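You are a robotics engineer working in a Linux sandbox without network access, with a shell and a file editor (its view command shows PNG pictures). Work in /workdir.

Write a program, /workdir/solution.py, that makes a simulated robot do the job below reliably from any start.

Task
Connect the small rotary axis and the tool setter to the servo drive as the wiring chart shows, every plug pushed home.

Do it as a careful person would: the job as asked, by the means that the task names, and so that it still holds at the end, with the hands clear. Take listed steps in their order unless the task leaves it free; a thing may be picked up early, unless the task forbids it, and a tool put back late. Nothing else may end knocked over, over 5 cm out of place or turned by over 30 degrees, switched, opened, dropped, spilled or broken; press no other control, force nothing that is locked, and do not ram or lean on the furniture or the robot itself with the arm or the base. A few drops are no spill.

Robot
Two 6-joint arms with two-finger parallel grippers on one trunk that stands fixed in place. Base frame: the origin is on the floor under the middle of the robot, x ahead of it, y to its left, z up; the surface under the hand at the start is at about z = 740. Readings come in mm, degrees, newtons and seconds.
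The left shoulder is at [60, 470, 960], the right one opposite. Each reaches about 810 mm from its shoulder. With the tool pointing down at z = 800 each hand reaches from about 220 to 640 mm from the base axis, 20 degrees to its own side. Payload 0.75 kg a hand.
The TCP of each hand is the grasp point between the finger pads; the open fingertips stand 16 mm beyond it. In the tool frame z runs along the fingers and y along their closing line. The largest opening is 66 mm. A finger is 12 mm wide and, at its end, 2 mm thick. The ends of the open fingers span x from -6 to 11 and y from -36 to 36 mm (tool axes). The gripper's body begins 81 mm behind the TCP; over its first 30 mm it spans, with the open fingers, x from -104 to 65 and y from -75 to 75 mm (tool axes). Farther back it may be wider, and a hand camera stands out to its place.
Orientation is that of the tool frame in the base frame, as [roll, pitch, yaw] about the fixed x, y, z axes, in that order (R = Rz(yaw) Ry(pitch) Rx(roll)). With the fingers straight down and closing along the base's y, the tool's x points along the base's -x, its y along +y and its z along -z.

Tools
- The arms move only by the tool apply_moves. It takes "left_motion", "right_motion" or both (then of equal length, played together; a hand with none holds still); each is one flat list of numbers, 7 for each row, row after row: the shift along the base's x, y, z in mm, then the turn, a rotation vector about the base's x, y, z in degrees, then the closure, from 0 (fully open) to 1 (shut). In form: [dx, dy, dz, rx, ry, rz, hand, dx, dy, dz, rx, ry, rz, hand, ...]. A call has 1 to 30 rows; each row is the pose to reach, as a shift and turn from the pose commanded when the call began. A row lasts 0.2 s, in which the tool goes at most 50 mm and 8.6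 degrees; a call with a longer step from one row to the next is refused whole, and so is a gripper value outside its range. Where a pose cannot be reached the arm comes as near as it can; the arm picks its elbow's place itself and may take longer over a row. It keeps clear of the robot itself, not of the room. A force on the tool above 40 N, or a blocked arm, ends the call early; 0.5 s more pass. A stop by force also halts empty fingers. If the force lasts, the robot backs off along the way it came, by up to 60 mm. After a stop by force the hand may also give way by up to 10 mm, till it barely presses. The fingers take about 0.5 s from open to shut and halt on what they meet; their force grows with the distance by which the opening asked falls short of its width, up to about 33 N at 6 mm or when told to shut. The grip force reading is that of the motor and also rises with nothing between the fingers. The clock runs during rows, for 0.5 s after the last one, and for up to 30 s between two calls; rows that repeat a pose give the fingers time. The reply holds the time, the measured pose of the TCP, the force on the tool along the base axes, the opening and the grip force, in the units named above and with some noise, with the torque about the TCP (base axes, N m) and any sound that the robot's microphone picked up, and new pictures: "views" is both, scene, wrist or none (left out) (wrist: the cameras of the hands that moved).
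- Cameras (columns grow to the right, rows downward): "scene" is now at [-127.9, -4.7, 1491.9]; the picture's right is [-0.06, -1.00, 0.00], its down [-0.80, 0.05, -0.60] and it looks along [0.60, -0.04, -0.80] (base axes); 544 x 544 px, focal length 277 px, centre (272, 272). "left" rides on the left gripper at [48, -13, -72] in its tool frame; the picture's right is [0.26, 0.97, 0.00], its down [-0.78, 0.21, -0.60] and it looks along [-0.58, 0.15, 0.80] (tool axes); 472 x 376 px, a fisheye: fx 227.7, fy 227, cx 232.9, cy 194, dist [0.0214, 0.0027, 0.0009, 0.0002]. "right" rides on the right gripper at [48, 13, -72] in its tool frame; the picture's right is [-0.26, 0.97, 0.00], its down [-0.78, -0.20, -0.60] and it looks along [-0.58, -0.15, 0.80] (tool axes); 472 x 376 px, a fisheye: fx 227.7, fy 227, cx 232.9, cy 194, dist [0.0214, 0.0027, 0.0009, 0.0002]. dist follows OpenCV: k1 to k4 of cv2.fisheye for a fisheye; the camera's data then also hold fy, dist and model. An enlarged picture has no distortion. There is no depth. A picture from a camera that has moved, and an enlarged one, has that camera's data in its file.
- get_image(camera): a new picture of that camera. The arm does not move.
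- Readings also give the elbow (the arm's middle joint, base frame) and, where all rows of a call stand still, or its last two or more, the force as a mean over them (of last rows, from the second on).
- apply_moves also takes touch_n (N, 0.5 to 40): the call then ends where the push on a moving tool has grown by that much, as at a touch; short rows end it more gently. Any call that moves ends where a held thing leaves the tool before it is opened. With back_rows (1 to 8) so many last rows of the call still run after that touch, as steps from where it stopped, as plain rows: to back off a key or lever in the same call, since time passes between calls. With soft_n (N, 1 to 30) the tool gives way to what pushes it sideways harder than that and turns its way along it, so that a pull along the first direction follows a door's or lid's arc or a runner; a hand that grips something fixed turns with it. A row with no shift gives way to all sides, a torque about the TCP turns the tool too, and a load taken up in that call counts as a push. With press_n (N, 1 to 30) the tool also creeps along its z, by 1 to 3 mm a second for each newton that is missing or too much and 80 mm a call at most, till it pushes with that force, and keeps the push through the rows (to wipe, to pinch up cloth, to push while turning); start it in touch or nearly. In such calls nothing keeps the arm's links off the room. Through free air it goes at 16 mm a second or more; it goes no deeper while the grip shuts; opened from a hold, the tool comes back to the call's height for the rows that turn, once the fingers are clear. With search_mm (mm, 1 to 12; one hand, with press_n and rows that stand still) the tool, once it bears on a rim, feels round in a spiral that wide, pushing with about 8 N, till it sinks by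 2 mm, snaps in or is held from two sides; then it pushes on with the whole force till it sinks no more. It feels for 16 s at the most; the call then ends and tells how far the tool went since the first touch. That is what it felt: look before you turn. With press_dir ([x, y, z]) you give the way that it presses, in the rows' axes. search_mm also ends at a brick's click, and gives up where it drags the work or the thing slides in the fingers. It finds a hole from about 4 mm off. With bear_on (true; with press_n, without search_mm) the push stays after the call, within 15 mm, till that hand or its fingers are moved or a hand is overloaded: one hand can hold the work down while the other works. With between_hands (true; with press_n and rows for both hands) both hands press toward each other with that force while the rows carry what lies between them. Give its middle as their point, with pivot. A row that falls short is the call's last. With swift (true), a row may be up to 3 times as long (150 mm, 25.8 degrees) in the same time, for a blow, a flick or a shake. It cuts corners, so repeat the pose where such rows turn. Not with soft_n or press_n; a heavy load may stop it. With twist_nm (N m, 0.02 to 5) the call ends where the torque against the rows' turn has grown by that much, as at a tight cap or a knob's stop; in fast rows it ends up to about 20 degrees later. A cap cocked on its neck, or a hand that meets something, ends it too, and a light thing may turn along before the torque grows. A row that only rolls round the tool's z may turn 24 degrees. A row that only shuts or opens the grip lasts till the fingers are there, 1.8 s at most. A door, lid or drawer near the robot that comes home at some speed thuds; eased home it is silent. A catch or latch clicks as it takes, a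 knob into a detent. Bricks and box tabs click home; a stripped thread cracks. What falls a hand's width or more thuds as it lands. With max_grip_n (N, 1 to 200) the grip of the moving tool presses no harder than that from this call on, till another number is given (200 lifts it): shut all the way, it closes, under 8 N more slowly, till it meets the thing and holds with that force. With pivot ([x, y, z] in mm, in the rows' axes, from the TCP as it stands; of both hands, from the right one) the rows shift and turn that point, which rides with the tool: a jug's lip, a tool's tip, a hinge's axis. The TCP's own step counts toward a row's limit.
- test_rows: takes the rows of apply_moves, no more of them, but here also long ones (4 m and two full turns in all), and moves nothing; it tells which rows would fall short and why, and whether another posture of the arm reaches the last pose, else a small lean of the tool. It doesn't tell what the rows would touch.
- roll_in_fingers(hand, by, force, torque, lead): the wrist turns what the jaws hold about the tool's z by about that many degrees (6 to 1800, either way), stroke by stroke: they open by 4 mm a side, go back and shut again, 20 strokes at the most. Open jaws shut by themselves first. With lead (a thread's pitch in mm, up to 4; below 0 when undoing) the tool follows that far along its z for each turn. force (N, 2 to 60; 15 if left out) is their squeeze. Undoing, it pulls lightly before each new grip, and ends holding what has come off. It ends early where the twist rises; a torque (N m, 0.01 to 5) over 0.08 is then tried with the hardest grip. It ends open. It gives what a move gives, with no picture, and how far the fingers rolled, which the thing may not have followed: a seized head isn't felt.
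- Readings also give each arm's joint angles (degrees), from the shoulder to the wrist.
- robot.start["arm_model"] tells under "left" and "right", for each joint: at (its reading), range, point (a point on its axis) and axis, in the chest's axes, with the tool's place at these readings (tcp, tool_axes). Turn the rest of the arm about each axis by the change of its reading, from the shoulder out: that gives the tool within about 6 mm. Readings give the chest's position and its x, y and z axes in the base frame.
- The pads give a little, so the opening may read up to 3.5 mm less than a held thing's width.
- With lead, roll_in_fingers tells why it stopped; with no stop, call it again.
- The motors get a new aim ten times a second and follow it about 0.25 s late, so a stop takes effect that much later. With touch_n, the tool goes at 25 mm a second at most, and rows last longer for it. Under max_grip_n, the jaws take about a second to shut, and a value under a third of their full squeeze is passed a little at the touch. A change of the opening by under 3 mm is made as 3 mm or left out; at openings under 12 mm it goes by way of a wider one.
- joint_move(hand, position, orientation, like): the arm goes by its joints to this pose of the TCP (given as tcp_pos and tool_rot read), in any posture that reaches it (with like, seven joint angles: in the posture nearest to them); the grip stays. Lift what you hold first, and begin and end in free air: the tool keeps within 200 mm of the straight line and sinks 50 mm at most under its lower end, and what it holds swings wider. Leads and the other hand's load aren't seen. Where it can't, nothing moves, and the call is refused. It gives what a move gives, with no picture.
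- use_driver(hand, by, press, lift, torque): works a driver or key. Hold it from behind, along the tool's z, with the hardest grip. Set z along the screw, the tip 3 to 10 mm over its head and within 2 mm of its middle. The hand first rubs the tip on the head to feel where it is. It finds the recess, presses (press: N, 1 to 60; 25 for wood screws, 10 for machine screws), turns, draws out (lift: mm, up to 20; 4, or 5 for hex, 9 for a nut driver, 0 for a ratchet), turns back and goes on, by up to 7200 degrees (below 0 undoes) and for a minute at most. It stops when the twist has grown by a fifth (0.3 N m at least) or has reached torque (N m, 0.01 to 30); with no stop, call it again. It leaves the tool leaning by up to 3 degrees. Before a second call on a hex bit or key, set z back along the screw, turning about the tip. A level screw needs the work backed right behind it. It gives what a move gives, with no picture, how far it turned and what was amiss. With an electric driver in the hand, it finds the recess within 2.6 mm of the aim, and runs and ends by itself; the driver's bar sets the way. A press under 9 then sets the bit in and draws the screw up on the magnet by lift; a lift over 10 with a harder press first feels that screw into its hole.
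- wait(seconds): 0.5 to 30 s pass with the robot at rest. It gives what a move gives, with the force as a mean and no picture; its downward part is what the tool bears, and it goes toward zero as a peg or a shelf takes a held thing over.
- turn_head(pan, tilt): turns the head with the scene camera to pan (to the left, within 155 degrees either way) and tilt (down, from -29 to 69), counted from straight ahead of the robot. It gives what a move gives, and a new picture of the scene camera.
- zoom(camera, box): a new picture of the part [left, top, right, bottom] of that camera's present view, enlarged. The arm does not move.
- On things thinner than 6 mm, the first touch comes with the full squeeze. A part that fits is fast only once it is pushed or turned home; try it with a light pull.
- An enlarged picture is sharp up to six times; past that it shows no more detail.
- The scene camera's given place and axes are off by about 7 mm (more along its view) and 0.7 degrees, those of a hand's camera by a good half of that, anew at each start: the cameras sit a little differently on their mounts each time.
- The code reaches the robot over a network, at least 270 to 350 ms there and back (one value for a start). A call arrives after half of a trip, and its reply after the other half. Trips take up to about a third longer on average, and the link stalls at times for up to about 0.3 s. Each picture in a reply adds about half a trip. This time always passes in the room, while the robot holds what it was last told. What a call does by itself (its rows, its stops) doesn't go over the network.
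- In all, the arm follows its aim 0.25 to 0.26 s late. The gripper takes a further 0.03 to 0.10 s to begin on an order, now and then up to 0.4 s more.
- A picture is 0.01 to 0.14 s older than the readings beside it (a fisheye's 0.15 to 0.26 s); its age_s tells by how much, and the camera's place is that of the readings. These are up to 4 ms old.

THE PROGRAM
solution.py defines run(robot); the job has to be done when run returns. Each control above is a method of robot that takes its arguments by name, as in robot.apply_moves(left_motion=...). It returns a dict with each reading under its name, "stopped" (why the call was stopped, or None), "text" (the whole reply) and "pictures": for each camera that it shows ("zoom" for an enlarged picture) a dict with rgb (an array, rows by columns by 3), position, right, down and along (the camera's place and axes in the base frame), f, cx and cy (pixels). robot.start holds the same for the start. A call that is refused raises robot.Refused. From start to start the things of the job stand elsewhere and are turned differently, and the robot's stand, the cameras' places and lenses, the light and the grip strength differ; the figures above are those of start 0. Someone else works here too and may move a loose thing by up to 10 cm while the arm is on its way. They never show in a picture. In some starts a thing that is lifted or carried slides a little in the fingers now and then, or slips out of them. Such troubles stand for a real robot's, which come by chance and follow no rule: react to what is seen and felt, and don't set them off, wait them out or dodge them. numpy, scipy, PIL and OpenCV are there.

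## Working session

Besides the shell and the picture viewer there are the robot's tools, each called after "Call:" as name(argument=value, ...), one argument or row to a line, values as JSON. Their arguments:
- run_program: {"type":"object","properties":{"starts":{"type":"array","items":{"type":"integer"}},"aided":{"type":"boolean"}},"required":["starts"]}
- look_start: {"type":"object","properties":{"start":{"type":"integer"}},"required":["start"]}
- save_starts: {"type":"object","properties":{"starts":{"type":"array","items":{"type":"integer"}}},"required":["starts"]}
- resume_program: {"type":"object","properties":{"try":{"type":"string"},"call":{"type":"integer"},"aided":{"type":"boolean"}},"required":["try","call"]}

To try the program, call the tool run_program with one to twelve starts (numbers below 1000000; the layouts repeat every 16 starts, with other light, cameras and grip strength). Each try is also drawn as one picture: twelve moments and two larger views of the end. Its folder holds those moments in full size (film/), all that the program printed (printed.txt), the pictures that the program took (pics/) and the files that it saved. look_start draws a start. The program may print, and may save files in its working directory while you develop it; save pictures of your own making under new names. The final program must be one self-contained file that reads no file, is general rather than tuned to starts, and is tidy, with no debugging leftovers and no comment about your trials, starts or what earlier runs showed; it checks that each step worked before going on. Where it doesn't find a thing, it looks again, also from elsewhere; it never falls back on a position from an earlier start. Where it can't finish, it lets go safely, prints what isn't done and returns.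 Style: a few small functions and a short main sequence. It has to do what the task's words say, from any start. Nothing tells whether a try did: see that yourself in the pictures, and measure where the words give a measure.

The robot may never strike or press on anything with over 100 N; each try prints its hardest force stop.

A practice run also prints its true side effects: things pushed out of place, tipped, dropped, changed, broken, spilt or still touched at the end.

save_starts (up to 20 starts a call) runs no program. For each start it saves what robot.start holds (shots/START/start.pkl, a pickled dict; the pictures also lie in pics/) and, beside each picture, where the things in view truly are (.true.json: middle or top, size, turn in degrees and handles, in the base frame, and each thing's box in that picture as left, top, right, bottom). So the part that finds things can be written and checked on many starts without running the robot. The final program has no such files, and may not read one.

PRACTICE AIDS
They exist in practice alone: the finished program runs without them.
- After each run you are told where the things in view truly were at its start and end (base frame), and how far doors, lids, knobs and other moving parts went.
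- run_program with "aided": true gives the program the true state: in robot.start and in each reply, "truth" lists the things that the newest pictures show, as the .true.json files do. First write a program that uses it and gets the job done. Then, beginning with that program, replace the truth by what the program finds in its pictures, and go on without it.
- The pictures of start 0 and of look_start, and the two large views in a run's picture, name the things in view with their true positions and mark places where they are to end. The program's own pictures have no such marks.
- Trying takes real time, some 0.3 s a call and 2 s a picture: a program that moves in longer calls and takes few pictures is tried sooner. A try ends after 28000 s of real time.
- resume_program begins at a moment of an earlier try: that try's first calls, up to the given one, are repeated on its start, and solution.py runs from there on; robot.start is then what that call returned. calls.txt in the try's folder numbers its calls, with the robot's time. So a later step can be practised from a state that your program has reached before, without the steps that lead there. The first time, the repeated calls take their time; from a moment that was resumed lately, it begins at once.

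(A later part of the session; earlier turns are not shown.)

```bash
cd /workdir; cat src/p2_fit.py src/p3_survey.py
```

```text
# ---------------------------------------------------------------- fitting plugs and socket rings to a picture

def sample(image, pixels):
    pixels = pixels.astype('f4')
    return cv2.remap(image, pixels[..., 0], pixels[..., 1], cv2.INTER_LINEAR, borderMode=cv2.BORDER_REPLICATE)


def smooth(view):
    return cv2.GaussianBlur(view.rgb.astype('f4'), (0, 0), 0.8)


def colour_mask(view, colour):
    hue, saturation, value = cv2.split(cv2.cvtColor(smooth(view), cv2.COLOR_RGB2HSV))
    low, high, least = HUES[colour]
    glare = np.interp(value, (225, 252), (0, 1))   # bleaches all colours and turns orange toward yellow
    return ((hue > low) & (hue < high + 12 * glare) & (saturation > least * (1 - glare / 2)) & (saturation * value > 14)).astype('u1')


def paint(image, pixels, value):
    cv2.fillConvexPoly(image, cv2.convexHull(np.round(pixels).astype('i4')), value)


def arc(view, part, along, radius, start=0, end=350, count=36):
    """Points round the part's axis; the angle counts from the side that faces the camera."""
    facing = unit(across(view.position - part.point, part.axis))
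    angles = np.radians(np.linspace(start, end, count))[:, None]
    return part.point + along * part.axis + radius * (np.cos(angles) * facing + np.sin(angles) * np.cross(part.axis, facing))


def tube(view, part, *ends):
    return np.vstack([arc(view, part, along, radius) for along, radius in ends])


def flank(view, part, rear, front, side, count):
    """One edge of the silhouette of a cone, whose ends are given as (along, radius)."""
    eye = view.position - part.point
    radius_at_eye = rear[1] + (front[1] - rear[1]) * (eye @ part.axis - rear[0]) / (front[0] - rear[0])
    angle = side * np.degrees(np.arccos(np.clip(radius_at_eye / length(across(eye, part.axis)), -1, 1)))
    return np.linspace(*(arc(view, part, *end, angle, angle, 1)[0] for end in (rear, front)), count)


def plug_outline(view, plug):
    curves = [arc(view, plug, 0, BODY_RADIUS, -65, 65, 30)]
    for side in (1, -1):
        curves += [curve[::-side] for curve in (
            flank(view, plug, (BODY_END + 1, BODY_RADIUS), (-1, BODY_RADIUS), side, 24),
            flank(view, plug, (BOOT_END + 0.5, 3.4), (BOOT_END + 6, 4.1), side, 10),
            arc(view, plug, BODY_END, BODY_RADIUS, side * 115, side * 85, 10))]
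    return curves


def plug_creases(view, plug):
    return [arc(view, plug, BODY_END, BODY_RADIUS, -60, 60, 24), arc(view, plug, BOOT_START, 6.35, -70, 70, 16),
            arc(view, plug, BOOT_END, 3.3, -80, 80, 12)]


def ring_outline(view, ring):
    return [arc(view, ring, 0, RING_RADIUS, 0, 355, 72), arc(view, ring, 0, HOLE_RADIUS, 350, 0)]


def plug_stencil(view, plug):
    """Where the lead's colour should (+) and should not (-) be, as convex patches painted in turn."""
    return [(tube(view, plug, (BOOT_END + 2, BODY_RADIUS + 3), (COLLAR_END, BODY_RADIUS + 3)), -0.8),
            (tube(view, plug, (BODY_END, BODY_RADIUS), (0, BODY_RADIUS)), 1),
            (tube(view, plug, (BOOT_START, 4.9), (BOOT_END, 3.3)), 2)]


def ring_stencil(view, ring):
    return [(arc(view, ring, 0, radius), value) for radius, value in ((RING_RADIUS + 3, -1), (RING_RADIUS, 1), (HOLE_RADIUS, -3))]


def match(view, mask, stencil, part, within):
    """The best score (1 at most) of the stencil, slid across the line of sight, and the part there."""
    middle, scale = view.project(part.point), view.scale(part.point)
    half, reach = int(45 * 1.5), int(within * 1.5)
    template = np.zeros((2 * half + 1,) * 2, 'f4')
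    for patch, value in stencil(view, part):
        paint(template, (view.project(patch) - middle) * 1.5 / scale + half, value)
    grid = np.mgrid[-half - reach:half + reach + 1, -half - reach:half + reach + 1].T * scale / 1.5 + middle
    scores = cv2.matchTemplate(sample(mask.astype('f4') * 2 - 1, grid), template, cv2.TM_CCORR) / abs(template).sum()
    _, score, _, (column, row) = cv2.minMaxLoc(scores)
    return score, Part(view.at_scale(grid[half + row, half + column], scale), part.axis)


def best_match(view, mask, stencil, parts, within):
    return max((match(view, mask, stencil, part, within) for part in parts), key=lambda found: found[0])


def nearer_and_farther(view, part, factors):
    return [Part(view.position + factor * (part.point - view.position), part.axis) for factor in factors]


def nudged(part, change):
    side = unit(np.cross(UP, part.axis))
    return Part(part.point + change[:3], unit(part.axis + np.radians(change[3:]) @ [side, np.cross(part.axis, side)]))


def nearest_edges(image, curve, reach, signed):
    """For each pixel of a curve: the normal, the nearest strong edge along it, and that edge's weight."""
    tangents = unit(np.gradient(curve, axis=0))
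    normals, steps = tangents[:, ::-1] * [1, -1], np.arange(-reach - 1, reach + 1.1, 0.5)
    lines = curve[:, None] + normals[:, None] * steps[:, None]
    profiles = np.mean([sample(image, lines + k * tangents[:, None]) for k in (-2, 0, 2)], axis=0)
    slopes, steps = profiles[:, :-2] - profiles[:, 2:], steps[1:-1]
    slopes = slopes if signed else abs(slopes)
    best = np.clip((slopes * np.exp(-0.5 * (steps / reach) ** 2)).argmax(1), 1, len(steps) - 2)
    before, peak, after = (slopes[np.arange(len(curve)), best + k] for k in (-1, 0, 1))
    offsets = steps[best] + 0.25 * np.clip((after - before) / np.maximum(2 * peak - before - after, 1e-6), -2, 2)
    inside = ((curve > 2) & (curve < len(image) - 3)).all(1)
    return normals, curve + normals * offsets[:, None], np.clip(peak / 3, 0, 1) * inside


def fit_edges(view, part, layers, reaches, hidden=None, prior=0.05):
    """Moves the part till its curves lie on the picture's edges; also gives the share of them that then do."""
    def curves(change):
        return [(view.project(curve), image, signed) for model, image, signed in layers for curve in model(view, nudged(part, change))]

    def misses(change):
        return ((np.vstack([curve for curve, _, _ in curves(change)]) - edges) * normals).sum(1)

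    change = np.zeros(5)
    for reach in reaches:
        found = [nearest_edges(image, curve, reach, signed) for curve, image, signed in curves(change)]
        normals, edges, weights = map(np.concatenate, zip(*found))
        if hidden is not None:
            weights = weights * (sample(hidden, edges[None])[0] == 0)
        change = least_squares(lambda c: np.append(weights * misses(c), prior * c), change, loss='cauchy', f_scale=reach / 4, max_nfev=8).x
    return nudged(part, change), np.mean((abs(misses(change)) < 0.7) & (weights > 0.5))


def fit_plug(view, colour, guess, within):
    """The plug in a close picture, or None."""
    mask, image = colour_mask(view, colour), smooth(view)
    score, plug = best_match(view, mask, plug_stencil, nearer_and_farther(view, guess, (0.87, 0.94, 1, 1.07, 1.15)), within)
    outline = plug_outline, image @ np.array(TINTS[colour], 'f4'), True
    plug, _ = fit_edges(view, plug, [outline], (16, 10, 6, 4))
    plug, share = fit_edges(view, plug, [outline, (plug_creases, image.max(2), False)], (4, 2, 2))
    log('  fit_plug', f'#{view.number}', colour, plug.point, np.degrees(np.arctan2(plug.axis[1], plug.axis[0])), np.degrees(np.arcsin(plug.axis[2])), 'score', score, 'share', share); keep('plug', view, colour, guess, within, plug, share)  #DBG
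    return plug if score > 0.3 and share > 0.42 else None


def plug_cover(view, plug):
    cover = np.zeros(view.rgb.shape[:2], 'u1')
    paint(cover, view.project(tube(view, plug, (BODY_END, BODY_RADIUS + 0.7), (COLLAR_END, BODY_RADIUS + 0.7))), 1)
    paint(cover, view.project(tube(view, plug, (0, 5.2), (PIN_END, 5.2))), 1)
    return cover


def fit_ring(view, guess, hidden, in_plane):
    """The ring of a socket in a close picture, or None. With in_plane it is sought only nearby, in the plane of the guess."""
    grey = smooth(view).min(2)
    guesses, within = ([guess], 5) if in_plane else (nearer_and_farther(view, guess, (0.85, 0.92, 1, 1.08, 1.17)), 22)
    score, ring = max((best_match(view, np.where(hidden, 0.5, grey > level), ring_stencil, guesses, within) for level in (45, 70, 105)),
                      key=lambda found: found[0])
    if in_plane:
        ring, = nearer_and_farther(view, ring, [(guess.point - view.position) @ guess.axis / ((ring.point - view.position) @ guess.axis)])
    prior = np.array([10, 0.05, 0.05, 10, 10]) if in_plane else 0.05
    ring, share = fit_edges(view, ring, [(ring_outline, grey, True)], (6, 3, 2, 2), hidden, prior)
    log('  fit_ring', f'#{view.number}', ring.point, np.degrees(ring.axis[1:]), 'score', score, 'share', share); keep('ring', view, guess, within, ring, share)  #DBG
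    return ring if share > (0.35 if in_plane else 0.55) and ring.axis @ guess.axis > np.cos(np.radians(10)) else None


def find_rings(view):
    """The middle (in pixels) and the scale of every bright ring that shows whole."""
    grey, rings = smooth(view).min(2), []
    for level in (50, 70, 100, 130):
        outlines, tree = cv2.findContours((grey > level).astype('u1'), cv2.RETR_CCOMP, cv2.CHAIN_APPROX_NONE)
        for hole, parent in zip(outlines, tree[0][:, 3] if outlines else []):
            if parent >= 0 and len(hole) > 11:
                middle, sizes, _ = cv2.fitEllipse(outlines[parent])
                area = np.pi / 4 * np.prod(sizes)
                if abs(cv2.contourArea(outlines[parent]) / area - 1) < 0.04 and 0.12 < cv2.contourArea(hole) / area < 0.35 \
                        and all(length(middle - other) > 5 for other, _ in rings):
                    rings.append((np.array(middle), max(sizes) / (2 * RING_RADIUS)))
    return rings


def find_fingertips(view, hand):
    """How far the hand's camera truly is from its given place (tool axes), from the corners of the open fingers."""
    grey, pixels = smooth(view).max(2), np.indices(view.rgb.shape[:2]).T
    tips, corners = hand.position + [[8, side * hand.gap / 2, 16] for side in (-1, 1)] @ hand.axes.T, []
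    for tip, side in zip(tips, (-1, 1)):
        near = length(pixels - view.project(tip)) < 18 * view.scale(tip)
        dark = near & (grey < np.percentile(grey[near], [3, 75]).mean())
        _, labels = cv2.connectedComponents(cv2.morphologyEx(dark.astype('u1'), cv2.MORPH_OPEN, np.ones((3, 3), 'u1')))
        finger = pixels[labels == np.bincount(labels[labels > 0], minlength=1).argmax()]
        outward = view.project(tip) - view.project(tip + hand.axes @ [-4, 2 * side, -3])
        corners.append(finger[(finger @ outward).argmax()])
    fit = least_squares(lambda shift: (view.project(tips - hand.axes @ shift) - corners).ravel(), np.zeros(3))
    log('  fingertips', hand.name, fit.x, abs(fit.fun).max()); keep('cal', view, hand.position, hand.axes, hand.gap, corners)  #DBG
    return fit.x if abs(fit.fun).max() < 6 and length(fit.x) < 25 else None


def distance_to_ring(view, plug):
    """How far ahead of a plug's body the ring lies that it stands in."""
    grey, hidden = smooth(view).min(2), plug_cover(view, plug)

    def contrast(along):
        inner, outer = (view.project(arc(view, plug, along, RING_RADIUS + margin, count=72))[None] for margin in (-0.6, 0.6))
        return (np.clip(sample(grey, inner) - sample(grey, outer), -40, 40) * (sample(hidden, inner) == 0)).sum()
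    return max(np.arange(8, PIN_END, 0.25), key=contrast)


# ---------------------------------------------------------------- sockets, chart and loose plugs

def rows_of_sockets(points):
    """Sorts points into rows with the sockets' spacing, from left to right."""
    points = [p for p in sorted(points, key=lambda p: -p[1]) if any(abs(length(p - q) - SOCKET_PITCH) < 5 for q in points)]
    breaks = [k for k in range(1, len(points)) if length(points[k] - points[k - 1]) > SOCKET_PITCH + 5]
    return np.split(np.array(points), breaks)


def find_panels(head):
    """The drive's four sockets and the axis's three, as the scene camera sees them."""
    points = []
    for y in (-300, -150, 0, 150, 300):
        view = head.look(np.array([510, y, SOCKET_Z]), 190)
        for pixel, scale in find_rings(view):
            point = view.at_height(pixel, SOCKET_Z)
            if abs(scale / view.scale(point) - 1) < 0.15 and all(length(point - other) > 10 for other in points):
                points.append(point)
    rows = rows_of_sockets(points)
    if sorted(map(len, rows)) != [3, 4]:
        raise Setback('the sockets were not all found')
    return rows


def face_on(view, image, middle, right, up, width, height, scale):
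    """What a flat patch round this point looks like from straight ahead, with so many pixels to the mm."""
    downs, rights = np.mgrid[-height / 2:height / 2:1 / scale, -width / 2:width / 2:1 / scale]
    return sample(image, view.project(middle + rights[..., None] * right - downs[..., None] * up))


def word_shape(patch, last_of_two=False):
    """Light lettering on a dark patch, cropped and scaled so that the dot product of two of them tells their likeness."""
    ink = patch > (np.percentile(patch, 20) + np.percentile(patch, 98)) / 2
    columns = np.flatnonzero(ink.any(0))
    if last_of_two:
        columns = columns[np.diff(columns).argmax() + 1:]
    patch, ink = (image[:, columns[0]:columns[-1] + 1] for image in (patch, ink))
    lines = np.flatnonzero(ink.mean(1) > 0.1)
    shape = cv2.resize(patch[lines[0]:lines[-1] + 1], (48, 12), interpolation=cv2.INTER_AREA).ravel()
    return unit(shape - shape.mean())


def read_panel(view, row):
    """The sockets of one row as a hand's camera sees them, and the word printed above each."""
    grey = smooth(view).min(2)
    rings = [fit_edges(view, Part(view.at_scale(*ring), AHEAD), [(ring_outline, grey, True)], (4, 2, 2)) for ring in find_rings(view)]
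    for points in rows_of_sockets([ring.point for ring, share in rings if share > 0.5]):
        if len(points) == len(row) and length(points.mean(0) - row.mean(0)) < 70:
            right = unit(points[-1] - points[0])
            up = unit(np.cross(right, np.median([ring.axis for ring, share in rings if share > 0.5], axis=0)))
            patches = [face_on(view, grey, point + 25.5 * up, right, up, 53, 19, 4) for point in points]
            PATCHES.extend(patches)  #DBG
            return points, [word_shape(patch) for patch in patches]
    raise Setback('a hand camera did not find its row of sockets')
PATCHES = []  #DBG


def read_chart(view, middle):
    """For each lead's colour, the last word of the label at either end of its line."""
    def flat(image):
        return face_on(view, image, middle, -LEFT, UP, 660, 300, 2)

    grey = flat(smooth(view).max(2))
    paper = cv2.morphologyEx(grey, cv2.MORPH_CLOSE, np.ones((101, 101), 'u1'))
    labels = []
    for outline in cv2.findContours((grey < 0.5 * paper).astype('u1'), cv2.RETR_EXTERNAL, cv2.CHAIN_APPROX_NONE)[0]:
        centre, (width, height), angle = cv2.minAreaRect(outline)
        width, height, angle = (height, width, angle - 90) if angle > 45 else (width, height, angle)
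        if 170 < width < 380 and 40 < height < 90 and cv2.contourArea(outline) > 0.85 * width * height:
            level = cv2.warpAffine(grey, cv2.getRotationMatrix2D(centre, angle, 1), grey.shape[::-1])
            patch = cv2.getRectSubPix(level, (int(width) - 16, int(height) - 14), centre)
            PATCHES.append(patch)  #DBG
            labels.append((*np.round(centre).astype(int), word_shape(patch, last_of_two=True)))
    labels.sort(key=lambda label: label[0])
    masks, chart = {colour: flat(colour_mask(view, colour)) for colour in TINTS}, {}
    columns = [sorted(column, key=lambda label: label[1]) for column in (labels[:4], labels[4:])]
    for (x0, y0, first), (x1, y1, second) in zip(*columns):
        line = np.s_[(y0 + y1) // 2 - 30:(y0 + y1) // 2 + 40, x0:x1]
        chart[max(TINTS, key=lambda colour: masks[colour][line].sum())] = first, second
    if len(labels) != 8 or len(chart) != 4:
        raise Setback('the chart could not be read')
    return chart


def lead_for_each_socket(chart, socket_words):
    colours, chart_words = zip(*((colour, word) for colour, words in chart.items() for word in words))
    likeness = np.array(socket_words) @ np.array(chart_words).T
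    sockets, words = linear_sum_assignment(likeness, maximize=True)
    log('likeness', likeness[sockets, words] * 100, np.sort(likeness, 1)[:, -2] * 100)  #DBG
    if likeness[sockets, words].min() < 0.4:
        raise Setback('the labels of the sockets were not found on the chart')
    return [colours[k] for k in words]


def calibrate_camera(hand):
    for tilt in (70, 80, 60):
        hand.go(hand.shoulder + [340, -120 * hand.side, 90], attitude(AHEAD, tilt))
        shift = find_fingertips(hand.look(WIDE), hand)
        if shift is not None:
            hand.camera_shift += shift
            return
    raise Setback(f'the {hand.name} camera did not find its fingertips')


def visit_panel(hand, row, aside):
    """Looks at a row of sockets from close by, sets the hand's offset by it and gives the sockets' words."""
    for height in (135, 90):
        hand.go(row.mean(0) + [-52, aside, height], attitude(AHEAD, 42))
    view = hand.look(WIDE)
    keep('panel', view, row)  #DBG
    hand.move(50 * UP)
    points, words = read_panel(view, row)
    hand.offset += row.mean(0) - points.mean(0)
    log('offset', hand.name, hand.offset, row)  #DBG
    return words


def survey(head, hands, aside):
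    """The sockets from left to right, each with the hand that serves it and the colour that the chart gives it."""
    for hand in hands:
        hand.park()
    head.turn(aside / 4)
    rows = find_panels(head)
    chart_middle = np.vstack(rows).mean(0) + [200, 0, 130]
    chart, words = read_chart(head.look(chart_middle, 330), chart_middle), []
    for hand, row in zip(hands, rows):
        calibrate_camera(hand)
        words += visit_panel(hand, row, aside)
        hand.park()
    colours = iter(lead_for_each_socket(chart, words))
    return [Socket(point, unit(np.cross(row[0] - row[-1], UP)), hand, next(colours)) for hand, row in zip(hands, rows) for point in row]


def find_plugs(view, colour):
    """What looks like a plug of this colour lying on the table, with its score."""
    mask, grey, found = colour_mask(view, colour), smooth(view).min(2), []
    thickness = cv2.distanceTransform(cv2.morphologyEx(mask, cv2.MORPH_CLOSE, np.ones((5, 5), 'u1')), cv2.DIST_L2, 5)
    for _ in range(30):
        _, radius, _, pixel = cv2.minMaxLoc(thickness)
        point = view.at_height(np.array(pixel), TABLE_Z + BODY_RADIUS)
        scale = abs(view.scale(point))
        cv2.circle(thickness, pixel, int(2 * radius + 8 * scale), 0, -1)
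        if 4 < radius / scale < 13 and min(*pixel, len(mask) - max(pixel)) > 32 * scale:
            guesses = [Part(point - BODY_END / 2 * level_axis(yaw), level_axis(yaw)) for yaw in range(0, 360, 6)]
            score, plug = best_match(view, mask, plug_stencil, guesses, 8)
            collar = sample(grey, view.project(tube(view, plug, (4, 5), (8, 5)))[None])
            found.append((score - 0.25 * (np.percentile(collar, 80) < np.median(grey)), Part(view.at_height(view.project(plug.point), point[2]), plug.axis)))
    return found


def loose_plugs(views, sockets):
    """The plugs on the table, the best seen first, each with the table points where other leads lie near it."""
    found = [(score, colour, plug, view) for view in views for colour in HUES for score, plug in find_plugs(view, colour)]
    plugs = []
    for score, colour, plug, view in sorted(found, key=lambda item: -item[0]):
        missing = sum(socket.colour == colour and not socket.filled for socket in sockets) - sum(other.colour == colour for other in plugs)
        if score > 0.55 and missing and clearance(plug.point, sockets) > 0 \
                and all(length(middle_of(plug) - middle_of(other.plug)) > (28 if other.colour == colour else 12) for other in plugs):
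            grid = plug.point + np.pad(np.mgrid[-55:56:2, -55:56:2].T, ((0, 0), (0, 0), (0, 1)))
            others = sum(sample(colour_mask(view, other), view.project(grid)) for other in HUES if other != colour)
            plugs.append(Loose(colour, plug, grid[(others > 0) & (length(across(grid - plug.point, plug.axis)) > BODY_RADIUS + 1)]))
            log('  loose', colour, plug.point, round(np.degrees(np.arctan2(plug.axis[1], plug.axis[0]))), score)  #DBG
    return plugs


def middle_of(plug):
    return plug.point + BODY_END / 2 * plug.axis


def look_over_sockets(views, sockets):
    """Notes which sockets have a plug of their colour standing in them."""
    for socket in sockets:
        view = min(views, key=lambda view: length(view.project(socket.point) - len(view.rgb) / 2))
        score, _ = match(view, colour_mask(view, socket.colour), plug_stencil, socket.seat, 7)
        socket.filled |= score > 0.6
        socket.home &= score > 0.6
        SCORES.append(score)  #DBG
    log('  sockets', np.array(SCORES[-7:]) * 100)  #DBG
SCORES = []  #DBG
```

```bash
cd /workdir; cat src/p4_plan.py src/p5_act.py
```

```text
# ---------------------------------------------------------------- choosing grasps

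@dataclass
class Grasp:
    hand: Hand
    along: float
    tilt: float
    roll: float
    facing: int = 1   # -1: with the hand's camera on the side of the plug's pin

    @property
    def opening(self):
        return 29 if self.along > BODY_END else 21

    def pose(self, plug):
        axes = attitude(self.facing * plug.axis, self.tilt, self.roll)
        return plug.point + self.along * plug.axis - axes @ PAD, axes


def gripper_points(opening):
    """Points on the outside of the fingers, their rail and the two camera housings, in tool axes."""
    points = [(x, side * (opening / 2 + np.interp(z, (-30, 16), (21, 2))), z) for z in np.linspace(-55, 16, 9)
              for x in np.linspace(np.interp(z, (-55, 16), (-28, -2)), np.interp(z, (-55, 16), (28, 8)), 3) for side in (-1, 1)]
    points += product((-35, -10, 15), np.linspace(-75, 75, 11), (-72, -95))
    points += product((35, 50, 65), (-33, 0, 33), (-60, -95))
    points += product((-108, -60), (-21, 21), (-100, -140))
    return np.array(points)


def clearance(points, sockets, own=None):
    """How far points are from the row of devices and from the plugs that stand in them, but for that of one socket."""
    last = sockets[-1]
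    depth = (points - last.point) @ unit(np.cross(sockets[0].point - last.point, UP))
    distances = [-depth, points[..., 2] - BOX_TOP - np.clip(depth, 0, 30), last.point[1] - 45 - points[..., 1]]
    nearest = np.max(distances, axis=0)
    for socket in sockets:
        if socket.filled and socket is not own:
            along = np.clip((points - socket.point) @ socket.axis, -50, 0)
            nearest = np.minimum(nearest, length(points - socket.point - np.multiply.outer(along, socket.axis)) - BODY_RADIUS)
    return nearest


def strain(grasp, plug, sockets, own=None):
    """How awkward a grasp is: by the arm's reach, by the last joint's range and by lack of room for the gripper."""
    position, axes = grasp.pose(plug)
    arm = position - grasp.hand.offset - WRIST_TO_TCP * axes[:, 2] - grasp.hand.shoulder
    forearm = arm / 2 - unit(across(UP, unit(arm))) * np.sqrt(max(ARM_LINK ** 2 - arm @ arm / 4, 0))
    last_joint = np.degrees(np.arccos(np.clip(unit(np.cross(forearm, axes[:, 2])) @ axes[:, 1], -1, 1)))
    points = gripper_points(grasp.opening)
    crowding = 1 + 0.08 * length(points - PAD) - clearance(position + points @ axes.T, sockets, own)
    return np.interp(length(arm), (500, 560, 580, 900), (0, 1, 5, 200)) + max(last_joint - 160, 0) + max(crowding.max(), 0)


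def clutter(grasp, loose):
    """How much of other leads lies where the fingers come down and shut."""
    offsets = loose.other_leads - loose.plug.point - grasp.along * loose.plug.axis
    sideways = abs(offsets @ np.cross(UP, loose.plug.axis))
    caught = (abs(offsets @ loose.plug.axis) < 7) & (sideways > grasp.opening / 2 - 5) & (sideways < grasp.opening / 2 + 2)
    return min(0.5 * caught.sum(), 6)


def plan_insertion(socket, sockets, tilt):
    """The least strain, and the roll for it, of pushing a plug home that is held at this tilt."""
    return min((strain(Grasp(socket.hand, -9, tilt, roll), socket.seat, sockets, socket) + 0.03 * abs(roll), roll) for roll in range(-50, 51, 5))


def plan_grasp(loose, socket, sockets):
    """The cheapest grasp that serves both to pick the plug up and to push it home, and its cost."""
    options = []
    for tilt in (20, 13, 28):
        insertion, _ = plan_insertion(socket, sockets, tilt)
        for along, roll in product((-9, -13, -5), (0, -6, 6, -12, 12, -18, 18)):
            grasp = Grasp(socket.hand, along, tilt, roll)
            cost = strain(grasp, loose.plug, sockets) + clutter(grasp, loose) + 0.08 * abs(roll) + 0.1 * abs(along + 9)
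            options.append((cost + insertion / 2 + 0.04 * abs(tilt - 20), grasp))
    return min(options, key=lambda option: option[0])


def plan_shift(loose, socket, sockets, hands):
    """A grasp by either hand, and a place on the way to the free table before the socket, to lay the plug down at."""
    plug = loose.plug
    yaw = np.degrees(np.arctan2(plug.axis[1], plug.axis[0]))
    goal = socket.point - 150 * socket.axis + 50 * plug.axis[1] * LEFT
    way = across(goal - plug.point, UP)
    way, turn = way * min(1, 130 / length(way)), np.clip(np.clip(yaw, -75, 75) - yaw, -60, 60)
    options = []
    for hand, along, facing, tilt, roll in product(hands, (-11, -33), (1, -1), (15, 0, 30, -15), (0, -12, 12, -22, 22, -30, 30)):
        grasp = Grasp(hand, along, tilt, roll, facing)
        cost = strain(grasp, plug, sockets) + clutter(grasp, loose)
        cost += 0.06 * abs(roll) + 0.03 * abs(tilt - 15) + (along < BODY_END) + (facing < 0) / 2
        for share in (1, 0.6):
            place = Part(plug.point + share * way, level_axis(yaw + share * turn))
            options.append((cost + strain(grasp, place, sockets) + 4 * (1 - share), grasp, place))
    log('  shift cost', min(o[0] for o in options))  #DBG
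    return min(options, key=lambda option: option[0])[1:]


# ---------------------------------------------------------------- handling one plug

def see_plug(hand, colour, guess, within, box=CLOSE_UP):
    view = hand.look(box)
    plug = fit_plug(view, colour, guess, within)
    if plug is None:
        raise Setback(f'the {colour} plug is not where it was')
    return plug, view


def see_held_plug(hand, colour):
    """Checks that the last move went through, and looks how the plug now sits in the fingers."""
    if hand.gap < 3:
        raise Setback(f'the {colour} plug slipped out of the fingers')
    plug, view = see_plug(hand, colour, hand.absolute(hand.held), 10)
    hand.held = hand.relative(plug)
    return plug, view


def travel(hand, position, axes):
    hand.go(position, axes, step=20)
    if hand.reading['stopped']:
        raise Setback(f'the {hand.name} hand was stopped on its way')


def descend(hand, position, axes):
    for height in (20, 12):
        hand.go(position + height * UP, axes)
    hand.go(position - 3 * UP, axes, step=4, touch_n=9)


def pick(grasp, colour, plug):
    """Steers the fingers round the plug by the hand's camera and shuts them."""
    hand = grasp.hand
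    hand.opening = grasp.opening
    position, axes = grasp.pose(plug)
    hand.go(position + [-40, 0, 110], axes)
    hand.go(position + [-22, 0, 50], axes)
    plug, _ = see_plug(hand, colour, plug, 35, WIDE)
    for _ in range(3):
        position, axes = grasp.pose(plug)
        hand.go(position + [-8, 0, 30], axes)
        plug, _ = see_plug(hand, colour, plug, 10, WIDE)
        descend(hand, grasp.pose(plug)[0], axes)
        plug, _ = see_plug(hand, colour, plug, 10)
        miss = (grasp.pose(plug)[0] - hand.position) @ hand.axes
        log('  miss', miss)  #DBG
        if (abs(miss) < [4, 5, 3.5]).all():
            held = hand.relative(plug)
            hand.held = Part(held.point * [1, 0, 1], held.axis)
            return hand.open_to(0)
        hand.move([-10, 0, 65])
    raise Setback(f'the fingers did not get round the {colour} plug')


def let_go(hand, way):
    hand.held = None
    hand.open_to(29)
    hand.move(way)


def lay_down(hand, point, axes):
    """Lowers the held plug onto the table at this point, lets go and rises."""
    position = np.append(point[:2], TABLE_Z + BODY_RADIUS - 2) - axes @ hand.held.point
    hand.go(position + 42 * UP, axes, step=20)
    descend(hand, position, axes)
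    let_go(hand, 90 * UP)


def shift_plug(loose, grasp, place):
    log('SHIFT', loose.colour, grasp.hand.name, grasp.along, grasp.tilt, grasp.roll, grasp.facing, 'to', place.point, place.axis)  #DBG
    pick(grasp, loose.colour, loose.plug)
    travel(grasp.hand, grasp.hand.position + [-20, 0, 50], grasp.hand.axes)
    lay_down(grasp.hand, place.point, grasp.pose(place)[1])


def carry(socket, sockets):
    """Brings the held plug before its socket from above and behind, over the plugs that are in already."""
    hand = socket.hand
    see_held_plug(hand, socket.colour)
    tilt, along = np.degrees(np.arcsin(hand.held.axis[2])), (PAD - hand.held.point) @ hand.held.axis
    if not (0 < tilt < 42 and -20 < along < 1):
        raise Setback(f'the {socket.colour} plug has moved too far in the fingers')
    roll = plan_insertion(socket, sockets, tilt)[1]
    log('  held', along, tilt, 'roll', roll, 'gap', hand.gap, hand.reading[hand.name + '_gripper_force'])  #DBG
    axes = attitude(socket.axis, tilt, roll)
    for distance, height in ((80, 40), (62, 14), (48, 3)):
        travel(hand, socket.point - (distance + PIN_END) * socket.axis + height * UP - axes @ hand.held.point, axes)


def line_up(socket):
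    """Steers the pin to just before the hole, always moving forward so that the joints' play stays taken up. Gives the ring."""
    hand, ring, known = socket.hand, Part(socket.point, socket.axis), False
    for distance in (37, 28, 20, 12, 5):
        plug, view = see_held_plug(hand, socket.colour)
        seen = fit_ring(view, ring, plug_cover(view, plug), known and distance < 20)
        ring, known = seen or ring, known or seen is not None
        if not known and distance < 28:
            raise Setback(f'the socket for the {socket.colour} plug was not seen')
        upright = turn_between(ring.axis, socket.axis)   # the wrist is not quite turned as it reads
        turn = turn_between(plug.axis, ring.axis) if distance > 10 else np.eye(3)
        tip = hand.position + turn @ (plug.point + PIN_END * plug.axis - hand.position)
        log('  tip-ring', upright @ (plug.point + PIN_END * plug.axis - ring.point), 'angle', np.degrees(upright @ plug.axis - socket.axis)[1:])  #DBG
        goal = hand.position + upright @ (ring.point - tip) - distance * socket.axis
        hand.move(goal - hand.position, turn_vector(turn), step=5)
    log('  final miss', goal - hand.position)  #DBG
    return ring if length(across(goal - hand.position, socket.axis)) < 3 else None


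def push_home(socket, ring):
    """Feels the pin into the hole, then pushes harder step by step and keeps the plug straight by the camera till it clicks."""
    hand = socket.hand
    hand.clicked = False
    first, most = hand.position, 0  #DBG
    hand.move((0, 0, 0), press_n=10, press_dir=socket.axis.tolist(), search_mm=4)
    for step in range(32):
        plug, _ = see_held_plug(hand, socket.colour)
        pin, lever = plug.point + PIN_END * plug.axis - ring.point, PIN_END - (PAD - hand.held.point) @ hand.held.axis
        log('  push', step, 'pin', pin, 'e', across(lever * plug.axis, ring.axis)[1:], 'lever', lever); most = max(most, -hand.force[0])  #DBG
        if hand.clicked or length(across(pin, ring.axis)) > 6 or lever < PIN_END - 1:
            break
        more = np.clip(27 + hand.force @ socket.axis, -2, 2.5)
        hand.move(hand.lead_for(more * socket.axis) + 0.8 * across(lever * plug.axis, ring.axis))
    log('PUSH', socket.colour, hand.name, 'clicked', hand.clicked, 'steps', step, 'travel', (hand.position - first) @ socket.axis, 'most', most, 'pin', pin, 'lever', lever)  #DBG
    hand.move(hand.lead_for(hand.force @ socket.axis * socket.axis))
    return hand.clicked


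def back_off(socket):
    hand = socket.hand
    for way in (-25 * socket.axis, -50 * socket.axis + 50 * UP):
        hand.move(way, step=10)


def plug_in(socket, sockets):
    """Puts the held plug home and lets go of it."""
    hand = socket.hand
    for _ in range(3):
        carry(socket, sockets)
        ring = line_up(socket)
        if ring and push_home(socket, ring):
            socket.filled = True
            let_go(hand, -55 * hand.axes[:, 2] + 10 * UP)
            return inspect(socket)
        back_off(socket)
    raise Setback(f'the {socket.colour} plug did not go home')


def inspect(socket):
    """Looks from where the hand is whether the socket holds its plug, and whether that is home. Gives the plug."""
    view = socket.hand.look(WIDE)
    plug = fit_plug(view, socket.colour, socket.seat, 20)
    socket.filled = plug is not None
    socket.home = socket.filled and distance_to_ring(view, plug) < SEATED + 2.5
    log('INSPECT', socket.colour, socket.hand.name, socket.home, plug and distance_to_ring(view, plug))  #DBG
    return plug


def check_socket(socket, sockets):
    """Has a close look at a socket in doubt; a plug that stands in it but is not home is drawn out and put in anew."""
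    hand, grasp = socket.hand, Grasp(socket.hand, -9, 20, plan_insertion(socket, sockets, 20)[1])
    log('CHECK', socket.colour, hand.name)  #DBG
    position, axes = grasp.pose(socket.seat)
    hand.opening = 40
    for height in (45, 10):
        hand.go(position - 50 * axes[:, 2] + height * UP, axes)
    plug = inspect(socket)
    if socket.filled and not socket.home:
        pick(grasp, socket.colour, plug)
        socket.filled = False
        back_off(socket)
        plug_in(socket, sockets)


# ---------------------------------------------------------------- the job

def look_round(head, hands, sockets):
    """With the hands out of the way, notes which sockets are filled and gives pictures of the table."""
    for hand in hands:
        hand.park()
    middle = np.mean([socket.point for socket in sockets], axis=0)
    views = [head.look(np.array([middle[0] - 140, middle[1] + y, TABLE_Z]), 220) for y in (-240, 30, 300)]
    for view in views: keep('table', view)  #DBG
    look_over_sockets(views, sockets)
    return views


def look_with_hands(hands, sockets):
    """Pictures of the table from above, for a plug that the scene camera does not find."""
    views = []
    for hand in hands:
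        for y in (400, 230, 60):
            hand.go(np.array([sockets[0].point[0] - 150, hand.side * y, TABLE_Z + 260]), attitude(AHEAD, 25))
            views.append(hand.look([63, 20, 403, 360]))
            keep('table', views[-1])  #DBG
        hand.park()
    return views


def end_for(socket, plugs):
    """Of the loose ends of the socket's lead, the one on the socket's side, or None."""
    ends = [loose for loose in plugs if loose.colour == socket.colour]
    return max(ends, key=lambda loose: socket.hand.side * loose.plug.point[1], default=None)


def work_on(socket, sockets, views, hands):
    """One step: lays a plug that is in the way or awkward to take somewhere better, or else plugs this socket."""
    plugs = loose_plugs(views, sockets)
    ends = sum(other.colour == socket.colour and not other.filled for other in sockets)
    if sum(loose.colour == socket.colour for loose in plugs) < ends:
        plugs = loose_plugs(views + look_with_hands(hands, sockets), sockets)
    loose = end_for(socket, plugs)
    if loose is None:
        raise Setback(f'no loose {socket.colour} plug was found')
    for other in sockets:
        end = end_for(other, plugs)
        if socket.tries < 4 and end and end.colour != socket.colour and not other.filled and (abs(end.plug.point - socket.point)[:2] < [85, 45]).all():
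            return shift_plug(end, *plan_shift(end, other, sockets, hands))
    cost, grasp = plan_grasp(loose, socket, sockets)
    log('  cost', cost)  #DBG
    if cost > 3 + 2 * socket.tries:
        return shift_plug(loose, *plan_shift(loose, socket, sockets, hands))
    log('PLUG', socket.colour, socket.hand.name, socket.point, 'along', grasp.along, 'tilt', grasp.tilt, 'roll', grasp.roll)  #DBG
    pick(grasp, socket.colour, loose.plug)
    travel(grasp.hand, grasp.hand.position + [-15, 0, 85], grasp.hand.axes)
    plug_in(socket, sockets)


def free_hand(hand, sockets):
    """After a setback: lays down what the hand still holds, well before the sockets, and lifts it clear."""
    ahead = sockets[0].axis
    if hand.held and hand.gap > 3:
        hand.move(-max(120 - (sockets[0].point - hand.position) @ ahead, 0) * ahead, step=10)
        plug = hand.absolute(hand.held)
        lay_down(hand, plug.point, turn_between(plug.axis, unit(across(plug.axis, UP))) @ hand.axes)
    elif hand.held or hand.position[2] < BOX_TOP + 30:
        let_go(hand, 90 * UP - 20 * ahead)


def work_order(sockets):
    """The axis's sockets, then the tool setter's, then the others; each hand works toward its own side."""
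    def rank(socket):
        return socket.hand.side, sum(other.colour == socket.colour for other in sockets), socket.hand.side * socket.point[1]
    return sorted(sockets, key=rank)


def find_sockets(head, hands):
    for aside in (0, 25, -25):
        try:
            return survey(head, hands, aside)
        except Setback as setback:
            print(setback)
            log('SETBACK', setback)  #DBG
    return []


def run(robot):
    head, hands = Head(robot), [Hand(robot, 'left'), Hand(robot, 'right')]
    sockets = find_sockets(head, hands)
    while sockets:
        views = look_round(head, hands, sockets)
        socket = next((socket for socket in work_order(sockets) if not socket.home and socket.tries < 7), None)
        if socket is None:
            break
        socket.tries += 1
        try:
            if socket.filled:
                check_socket(socket, sockets)
            else:
                work_on(socket, sockets, views, hands)
        except Setback as setback:
            print(setback)
            log('SETBACK', setback)  #DBG
            for hand in hands:
                free_hand(hand, sockets)
    for hand in hands:
        hand.park()
    left_over = [f'socket {k} from the left ({socket.colour})' for k, socket in enumerate(sockets, 1) if not socket.home]
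    print('Not done: ' + (', '.join(left_over) or 'nothing is plugged in') if left_over or not sockets else 'All seven plugs are home.')
_run = run  #DBG
def run(robot):  #DBG
    try: _run(robot)  #DBG
    except Exception: log('CRASH', traceback.format_exc()); print(traceback.format_exc())  #DBG
    finally: open('log.txt', 'w').write('\n'.join(LOG) + '\n'); pickle.dump(KEPT, open('out.pkl', 'wb'))  #DBG
```

```bash
cd /workdir; ls runs | tail -20; for s in 17; do echo == $s; grep 'PLUG\|SHIFT\|PUSH\|INSPECT\|SETBACK\|CHECK\|miss\|cost\|loose' runs/022_start$s/log.txt | cut -c1-170 | head -120; done
```

```text
011_start20
011_start21
011_start22
011_start23
012_start19
013_start19
014_start19
015_start19
016_start19
017_start19
018_start19
019_start19
020_start19
021_start19
022_start17
022_start19
022_start24
022_start26
022_start28
022_start29
== 17
  loose green [279.8 352.6 748.3] 90 0.93
  loose yellow [400.1  77.9 748.3] -90 0.93
  loose orange [ 248.8 -231.5  748.3] -90 0.93
  loose orange [243.  266.6 748.3] 90 0.92
  loose green [ 291.2 -144.1  748.3] -90 0.92
  loose blue [392.7 374.6 748.3] 90 0.92
  loose blue [ 394.5 -122.2  748.3] -90 0.91
  cost 1.07
PLUG blue right [ 469.  -109.8  786. ] along -9 tilt 20 roll 12
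  miss [ 2.3 -2.   5. ]
  miss [ 3.4 -0.9  4.9]
  miss [ 3.4 -0.2  5.1]
SETBACK the fingers did not get round the blue plug
  loose orange [ 248.8 -231.4  748.3] -90 0.93
  loose green [279.8 352.6 748.3] 90 0.93
  loose yellow [400.1  78.1 748.3] -90 0.92
  loose green [ 291.2 -144.1  748.3] -90 0.92
  loose orange [243.  266.6 748.3] 90 0.92
  loose blue [392.7 374.6 748.3] 90 0.92
  loose blue [ 394.5 -122.2  748.3] -90 0.91
  cost 1.07
PLUG blue right [ 469.  -109.8  786. ] along -9 tilt 20 roll 12
  miss [ 1.8 -1.4  5.3]
  miss [ 3.4 -0.6  4.7]
  miss [4.3 0.9 4.6]
SETBACK the fingers did not get round the blue plug
  loose orange [ 248.8 -231.4  748.3] -90 0.93
  loose green [279.8 352.6 748.3] 90 0.92
  loose yellow [400.1  77.9 748.3] -90 0.92
  loose green [ 291.2 -144.1  748.3] -90 0.92
  loose orange [243.  266.6 748.3] 90 0.92
  loose blue [392.7 374.6 748.3] 90 0.92
  loose blue [ 394.5 -122.2  748.3] -90 0.92
  cost 1.07
PLUG blue right [ 469.  -109.8  786. ] along -9 tilt 20 roll 12
  miss [ 2.4 -2.   6.3]
  miss [ 2.8 -0.8  5.1]
  miss [ 3.2 -0.6  4.7]
SETBACK the fingers did not get round the blue plug
  loose green [279.8 352.6 748.3] 90 0.93
  loose orange [ 248.8 -231.4  748.3] -90 0.93
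  loose yellow [400.1  77.9 748.3] -90 0.93
  loose green [ 291.2 -144.1  748.3] -90 0.92
  loose orange [243.  266.6 748.3] 90 0.92
  loose blue [392.7 374.6 748.3] 90 0.92
  loose blue [ 394.5 -122.2  748.3] -90 0.91
  cost 1.07
PLUG blue right [ 469.  -109.8  786. ] along -9 tilt 20 roll 12
  miss [ 2.5 -0.8  5.1]
  miss [2.8 0.1 5.2]
  miss [2.8 0.3 5.3]
SETBACK the fingers did not get round the blue plug
  loose green [279.8 352.6 748.3] 90 0.93
  loose yellow [400.1  77.9 748.3] -90 0.92
  loose orange [ 248.8 -231.3  748.3] -90 0.92
  loose orange [243.  266.6 748.3] 90 0.92
  loose green [ 291.2 -143.9  748.3] -90 0.92
  loose blue [392.7 374.6 748.3] 90 0.92
  loose blue [ 394.5 -122.2  748.3] -90 0.92
  cost 1.07
PLUG blue right [ 469.  -109.8  786. ] along -9 tilt 20 roll 12
  miss [ 1.6 -1.2  5.4]
  miss [2.2 0.2 5.3]
  miss [ 2.9 -0.1  5.2]
SETBACK the fingers did not get round the blue plug
  loose green [279.8 352.6 748.3] 90 0.93
  loose yellow [400.1  77.9 748.3] -90 0.93
  loose orange [ 248.8 -231.2  748.3] -90 0.92
  loose green [ 291.2 -144.1  748.3] -90 0.92
  loose orange [243.  266.6 748.3] 90 0.92
  loose blue [392.7 374.6 748.3] 90 0.92
  loose blue [ 394.5 -122.2  748.3] -90 0.91
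  cost 1.07
PLUG blue right [ 469.  -109.8  786. ] along -9 tilt 20 roll 12
  miss [ 2.5 -1.   4.8]
  miss [ 2.9 -0.2  5.6]
  miss [6.  0.4 4.2]
SETBACK the fingers did not get round the blue plug
  loose green [279.8 352.6 748.3] 90 0.93
  loose orange [ 248.8 -231.2  748.3] -90 0.93
  loose yellow [400.1  77.9 748.3] -90 0.93
  loose orange [243.  266.6 748.3] 90 0.92
  loose green [ 291.2 -144.1  748.3] -90 0.92
  loose blue [392.7 374.6 748.3] 90 0.92
  loose blue [ 394.5 -122.2  748.3] -90 0.92
  cost 1.07
PLUG blue right [ 469.  -109.8  786. ] along -9 tilt 20 roll 12
  miss [ 2.4 -2.   5.2]
  miss [ 1.  -0.2  5.9]
  miss [ 2.9 -0.3  4.8]
SETBACK the fingers did not get round the blue plug
  loose orange [ 248.8 -231.4  748.3] -90 0.93
  loose green [279.8 352.6 748.3] 90 0.93
  loose yellow [400.1  78.1 748.3] -90 0.93
  loose orange [243.  266.6 748.3] 90 0.92
  loose green [ 291.2 -144.1  748.3] -90 0.92
  loose blue [392.7 374.6 748.3] 90 0.92
  loose blue [ 394.5 -122.2  748.3] -90 0.91
  shift cost 0.72
SHIFT blue right -11 15 12 1 to [ 319.  -161.1  748.3] [ 0.3 -1.   0. ]
  miss [ 2.3 -0.7  5.3]
  miss [4.  0.3 4.9]
  miss [ 1.9 -0.6  5.4]
SETBACK the fingers did not get round the blue plug
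  loose orange [ 248.8 -231.4  748.3] -90 0.93
  loose green [279.8 352.6 748.3] 90 0.92
  loose yellow [400.1  78.1 748.3] -90 0.92
  loose orange [243.  266.6 748.3] 90 0.92
  loose green [ 291.2 -144.1  748.3] -90 0.92
  loose blue [392.7 374.6 748.3] 90 0.92
  loose blue [ 394.5 -122.2  748.3] -90 0.92
  shift cost 0.72
SHIFT blue right -11 15 12 1 to [ 319.  -161.1  748.3] [ 0.3 -1.   0. ]
  miss [-0.1 -2.3  5.2]
  miss [2.7 0.3 5.3]
  miss [2.7 0.6 5.2]
SETBACK the fingers did not get round the blue plug
  loose green [279.8 352.6 748.3] 90 0.93
  loose orange [ 248.8 -231.5  748.3] -90 0.93
  loose yellow [400.1  77.9 748.3] -90 0.92
```

```bash
cd /workdir; cat dev/ld.py dev/fits.py dev/build.sh; cat dev/t16.py; nproc
```

```text
import sys,glob,json,pickle,cv2,numpy as np,os
sys.path.insert(0,'/workdir')
NS={}
def src(*parts):
    for f in sorted(glob.glob('/workdir/src/p*.py')):
        exec(compile(open(f).read(),f,'exec'),NS)
    return NS
def runs(pat): return sorted(glob.glob('/workdir/runs/'+pat),key=lambda d:(d.split('_start')[0],int(d.split('_start')[1])))
def view(d,k,pos=None):
    f=sorted(glob.glob(d+'/pics/*_zoom.json'),key=lambda f:int(os.path.basename(f).split('_')[0]))[k-1]; p=json.load(open(f)); p['rgb']=cv2.imread(f[:-4]+'png')[:,:,::-1].copy()
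    v=NS['View'](p,0)
    if pos is not None: v.position=np.array(pos)
    v.number=k
    return v
def kept(d,*names):
    for name,k,pos,*a in pickle.load(open(d+'/out.pkl','rb')):
        if not names or name in names: yield (name,view(d,k,pos),*a)
def draw(v,cs=(),size=400,text=''):
    k=size/len(v.rgb); im=cv2.resize((255*(v.rgb[:,:,::-1]/255)**0.8).astype('u1'),None,fx=k,fy=k,interpolation=cv2.INTER_AREA if k<1 else cv2.INTER_CUBIC)
    for c in cs:
        for q in (v.project(c) if np.shape(c)[-1]==3 else c): cv2.circle(im,tuple(((np.array(q)+.5)*k-.5).round().astype(int)),1,(0,0,255),-1)
    cv2.putText(im,text,(4,16),0,0.55,(0,0,255),2); return im
def sheet(ims,cols,name='a'):
    ims=list(ims)
    while len(ims)%cols: ims.append(np.zeros_like(ims[0]))
    cv2.imwrite(f'/workdir/dev/{name}.png',np.vstack([np.hstack(ims[i:i+cols]) for i in range(0,len(ims),cols)]))
import sys; sys.path.insert(0,'/workdir/dev')
from ld import *; globals().update(src())
d=runs(sys.argv[1])[0]; want=[int(a) for a in sys.argv[3:]]; size=int(sys.argv[2])
K=pickle.load(open(d+'/out.pkl','rb')); ims=[]
for n in want:
    cs=[]; txt=str(n); v=None
    for name,k,pos,*a in K:
        if k!=n: continue
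        v=view(d,k,pos)
        if name=='plug': cs+=plug_outline(v,Part(*a[3])); txt+=f' p{a[4]:.2f}'
        if name=='ring': cs+=ring_outline(v,Part(*a[2])); txt+=f' r{a[3]:.2f}'
    ims.append(draw(v or view(d,n),cs,size,txt))
sheet(ims,min(len(ims),1900//size))
#!/bin/bash
cd /workdir
if [ "$1" = final ]; then cat src/p*.py | grep -v '#DBG' > solution.py; else cat src/p*.py > solution.py; fi
python3 -c "import ast;ast.parse(open('solution.py').read())" && wc -l solution.py
import sys,time; sys.path.insert(0,'/workdir/dev')
from ld import *; globals().update(src())
from types import SimpleNamespace as SN
start=pickle.load(open('shots/0/start.pkl','rb'))
for d in runs('011*')+runs('012*'):
    hands=[Hand(SN(start=start),n) for n in ('left','right')]
    rows=[k[-1] for k in kept(d,'panel')]; cols=iter('yellow green blue orange blue orange green'.split())
    S=[Socket(p,unit(np.cross(row[0]-row[-1],UP)),h,next(cols)) for h,row in zip(hands,rows) for p in row]
    LOG.clear(); t=time.time(); V=[k[1] for k in kept(d,'table')]; pl=loose_plugs(V[:3],S); print(d[-2:],f'{time.time()-t:.1f}s',' '.join(l.split()[-1] for l in LOG))
    look_over_sockets(V[-3:],S); print(LOG[-1])
    for s in S: s.filled=False
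    for s in work_order(S):
        p=end_for(s,pl)
        c,g=plan_grasp(p,s,S); line=f'   {s.colour[0]} {p.plug.point[:2]} {c:.1f} ({g.along},{g.tilt},{g.roll}) ins {np.array(plan_insertion(s,S,g.tilt))}'
        if c>5:
            g,pl2=plan_shift(p,s,S,hands); line+=f' SHIFT {g.hand.name} ({g.along},{g.tilt},{g.roll},{g.facing}) {pl2.point[:2]} {LOG[-1]}'
        if c>5: print(line)
        s.filled=True
2
```

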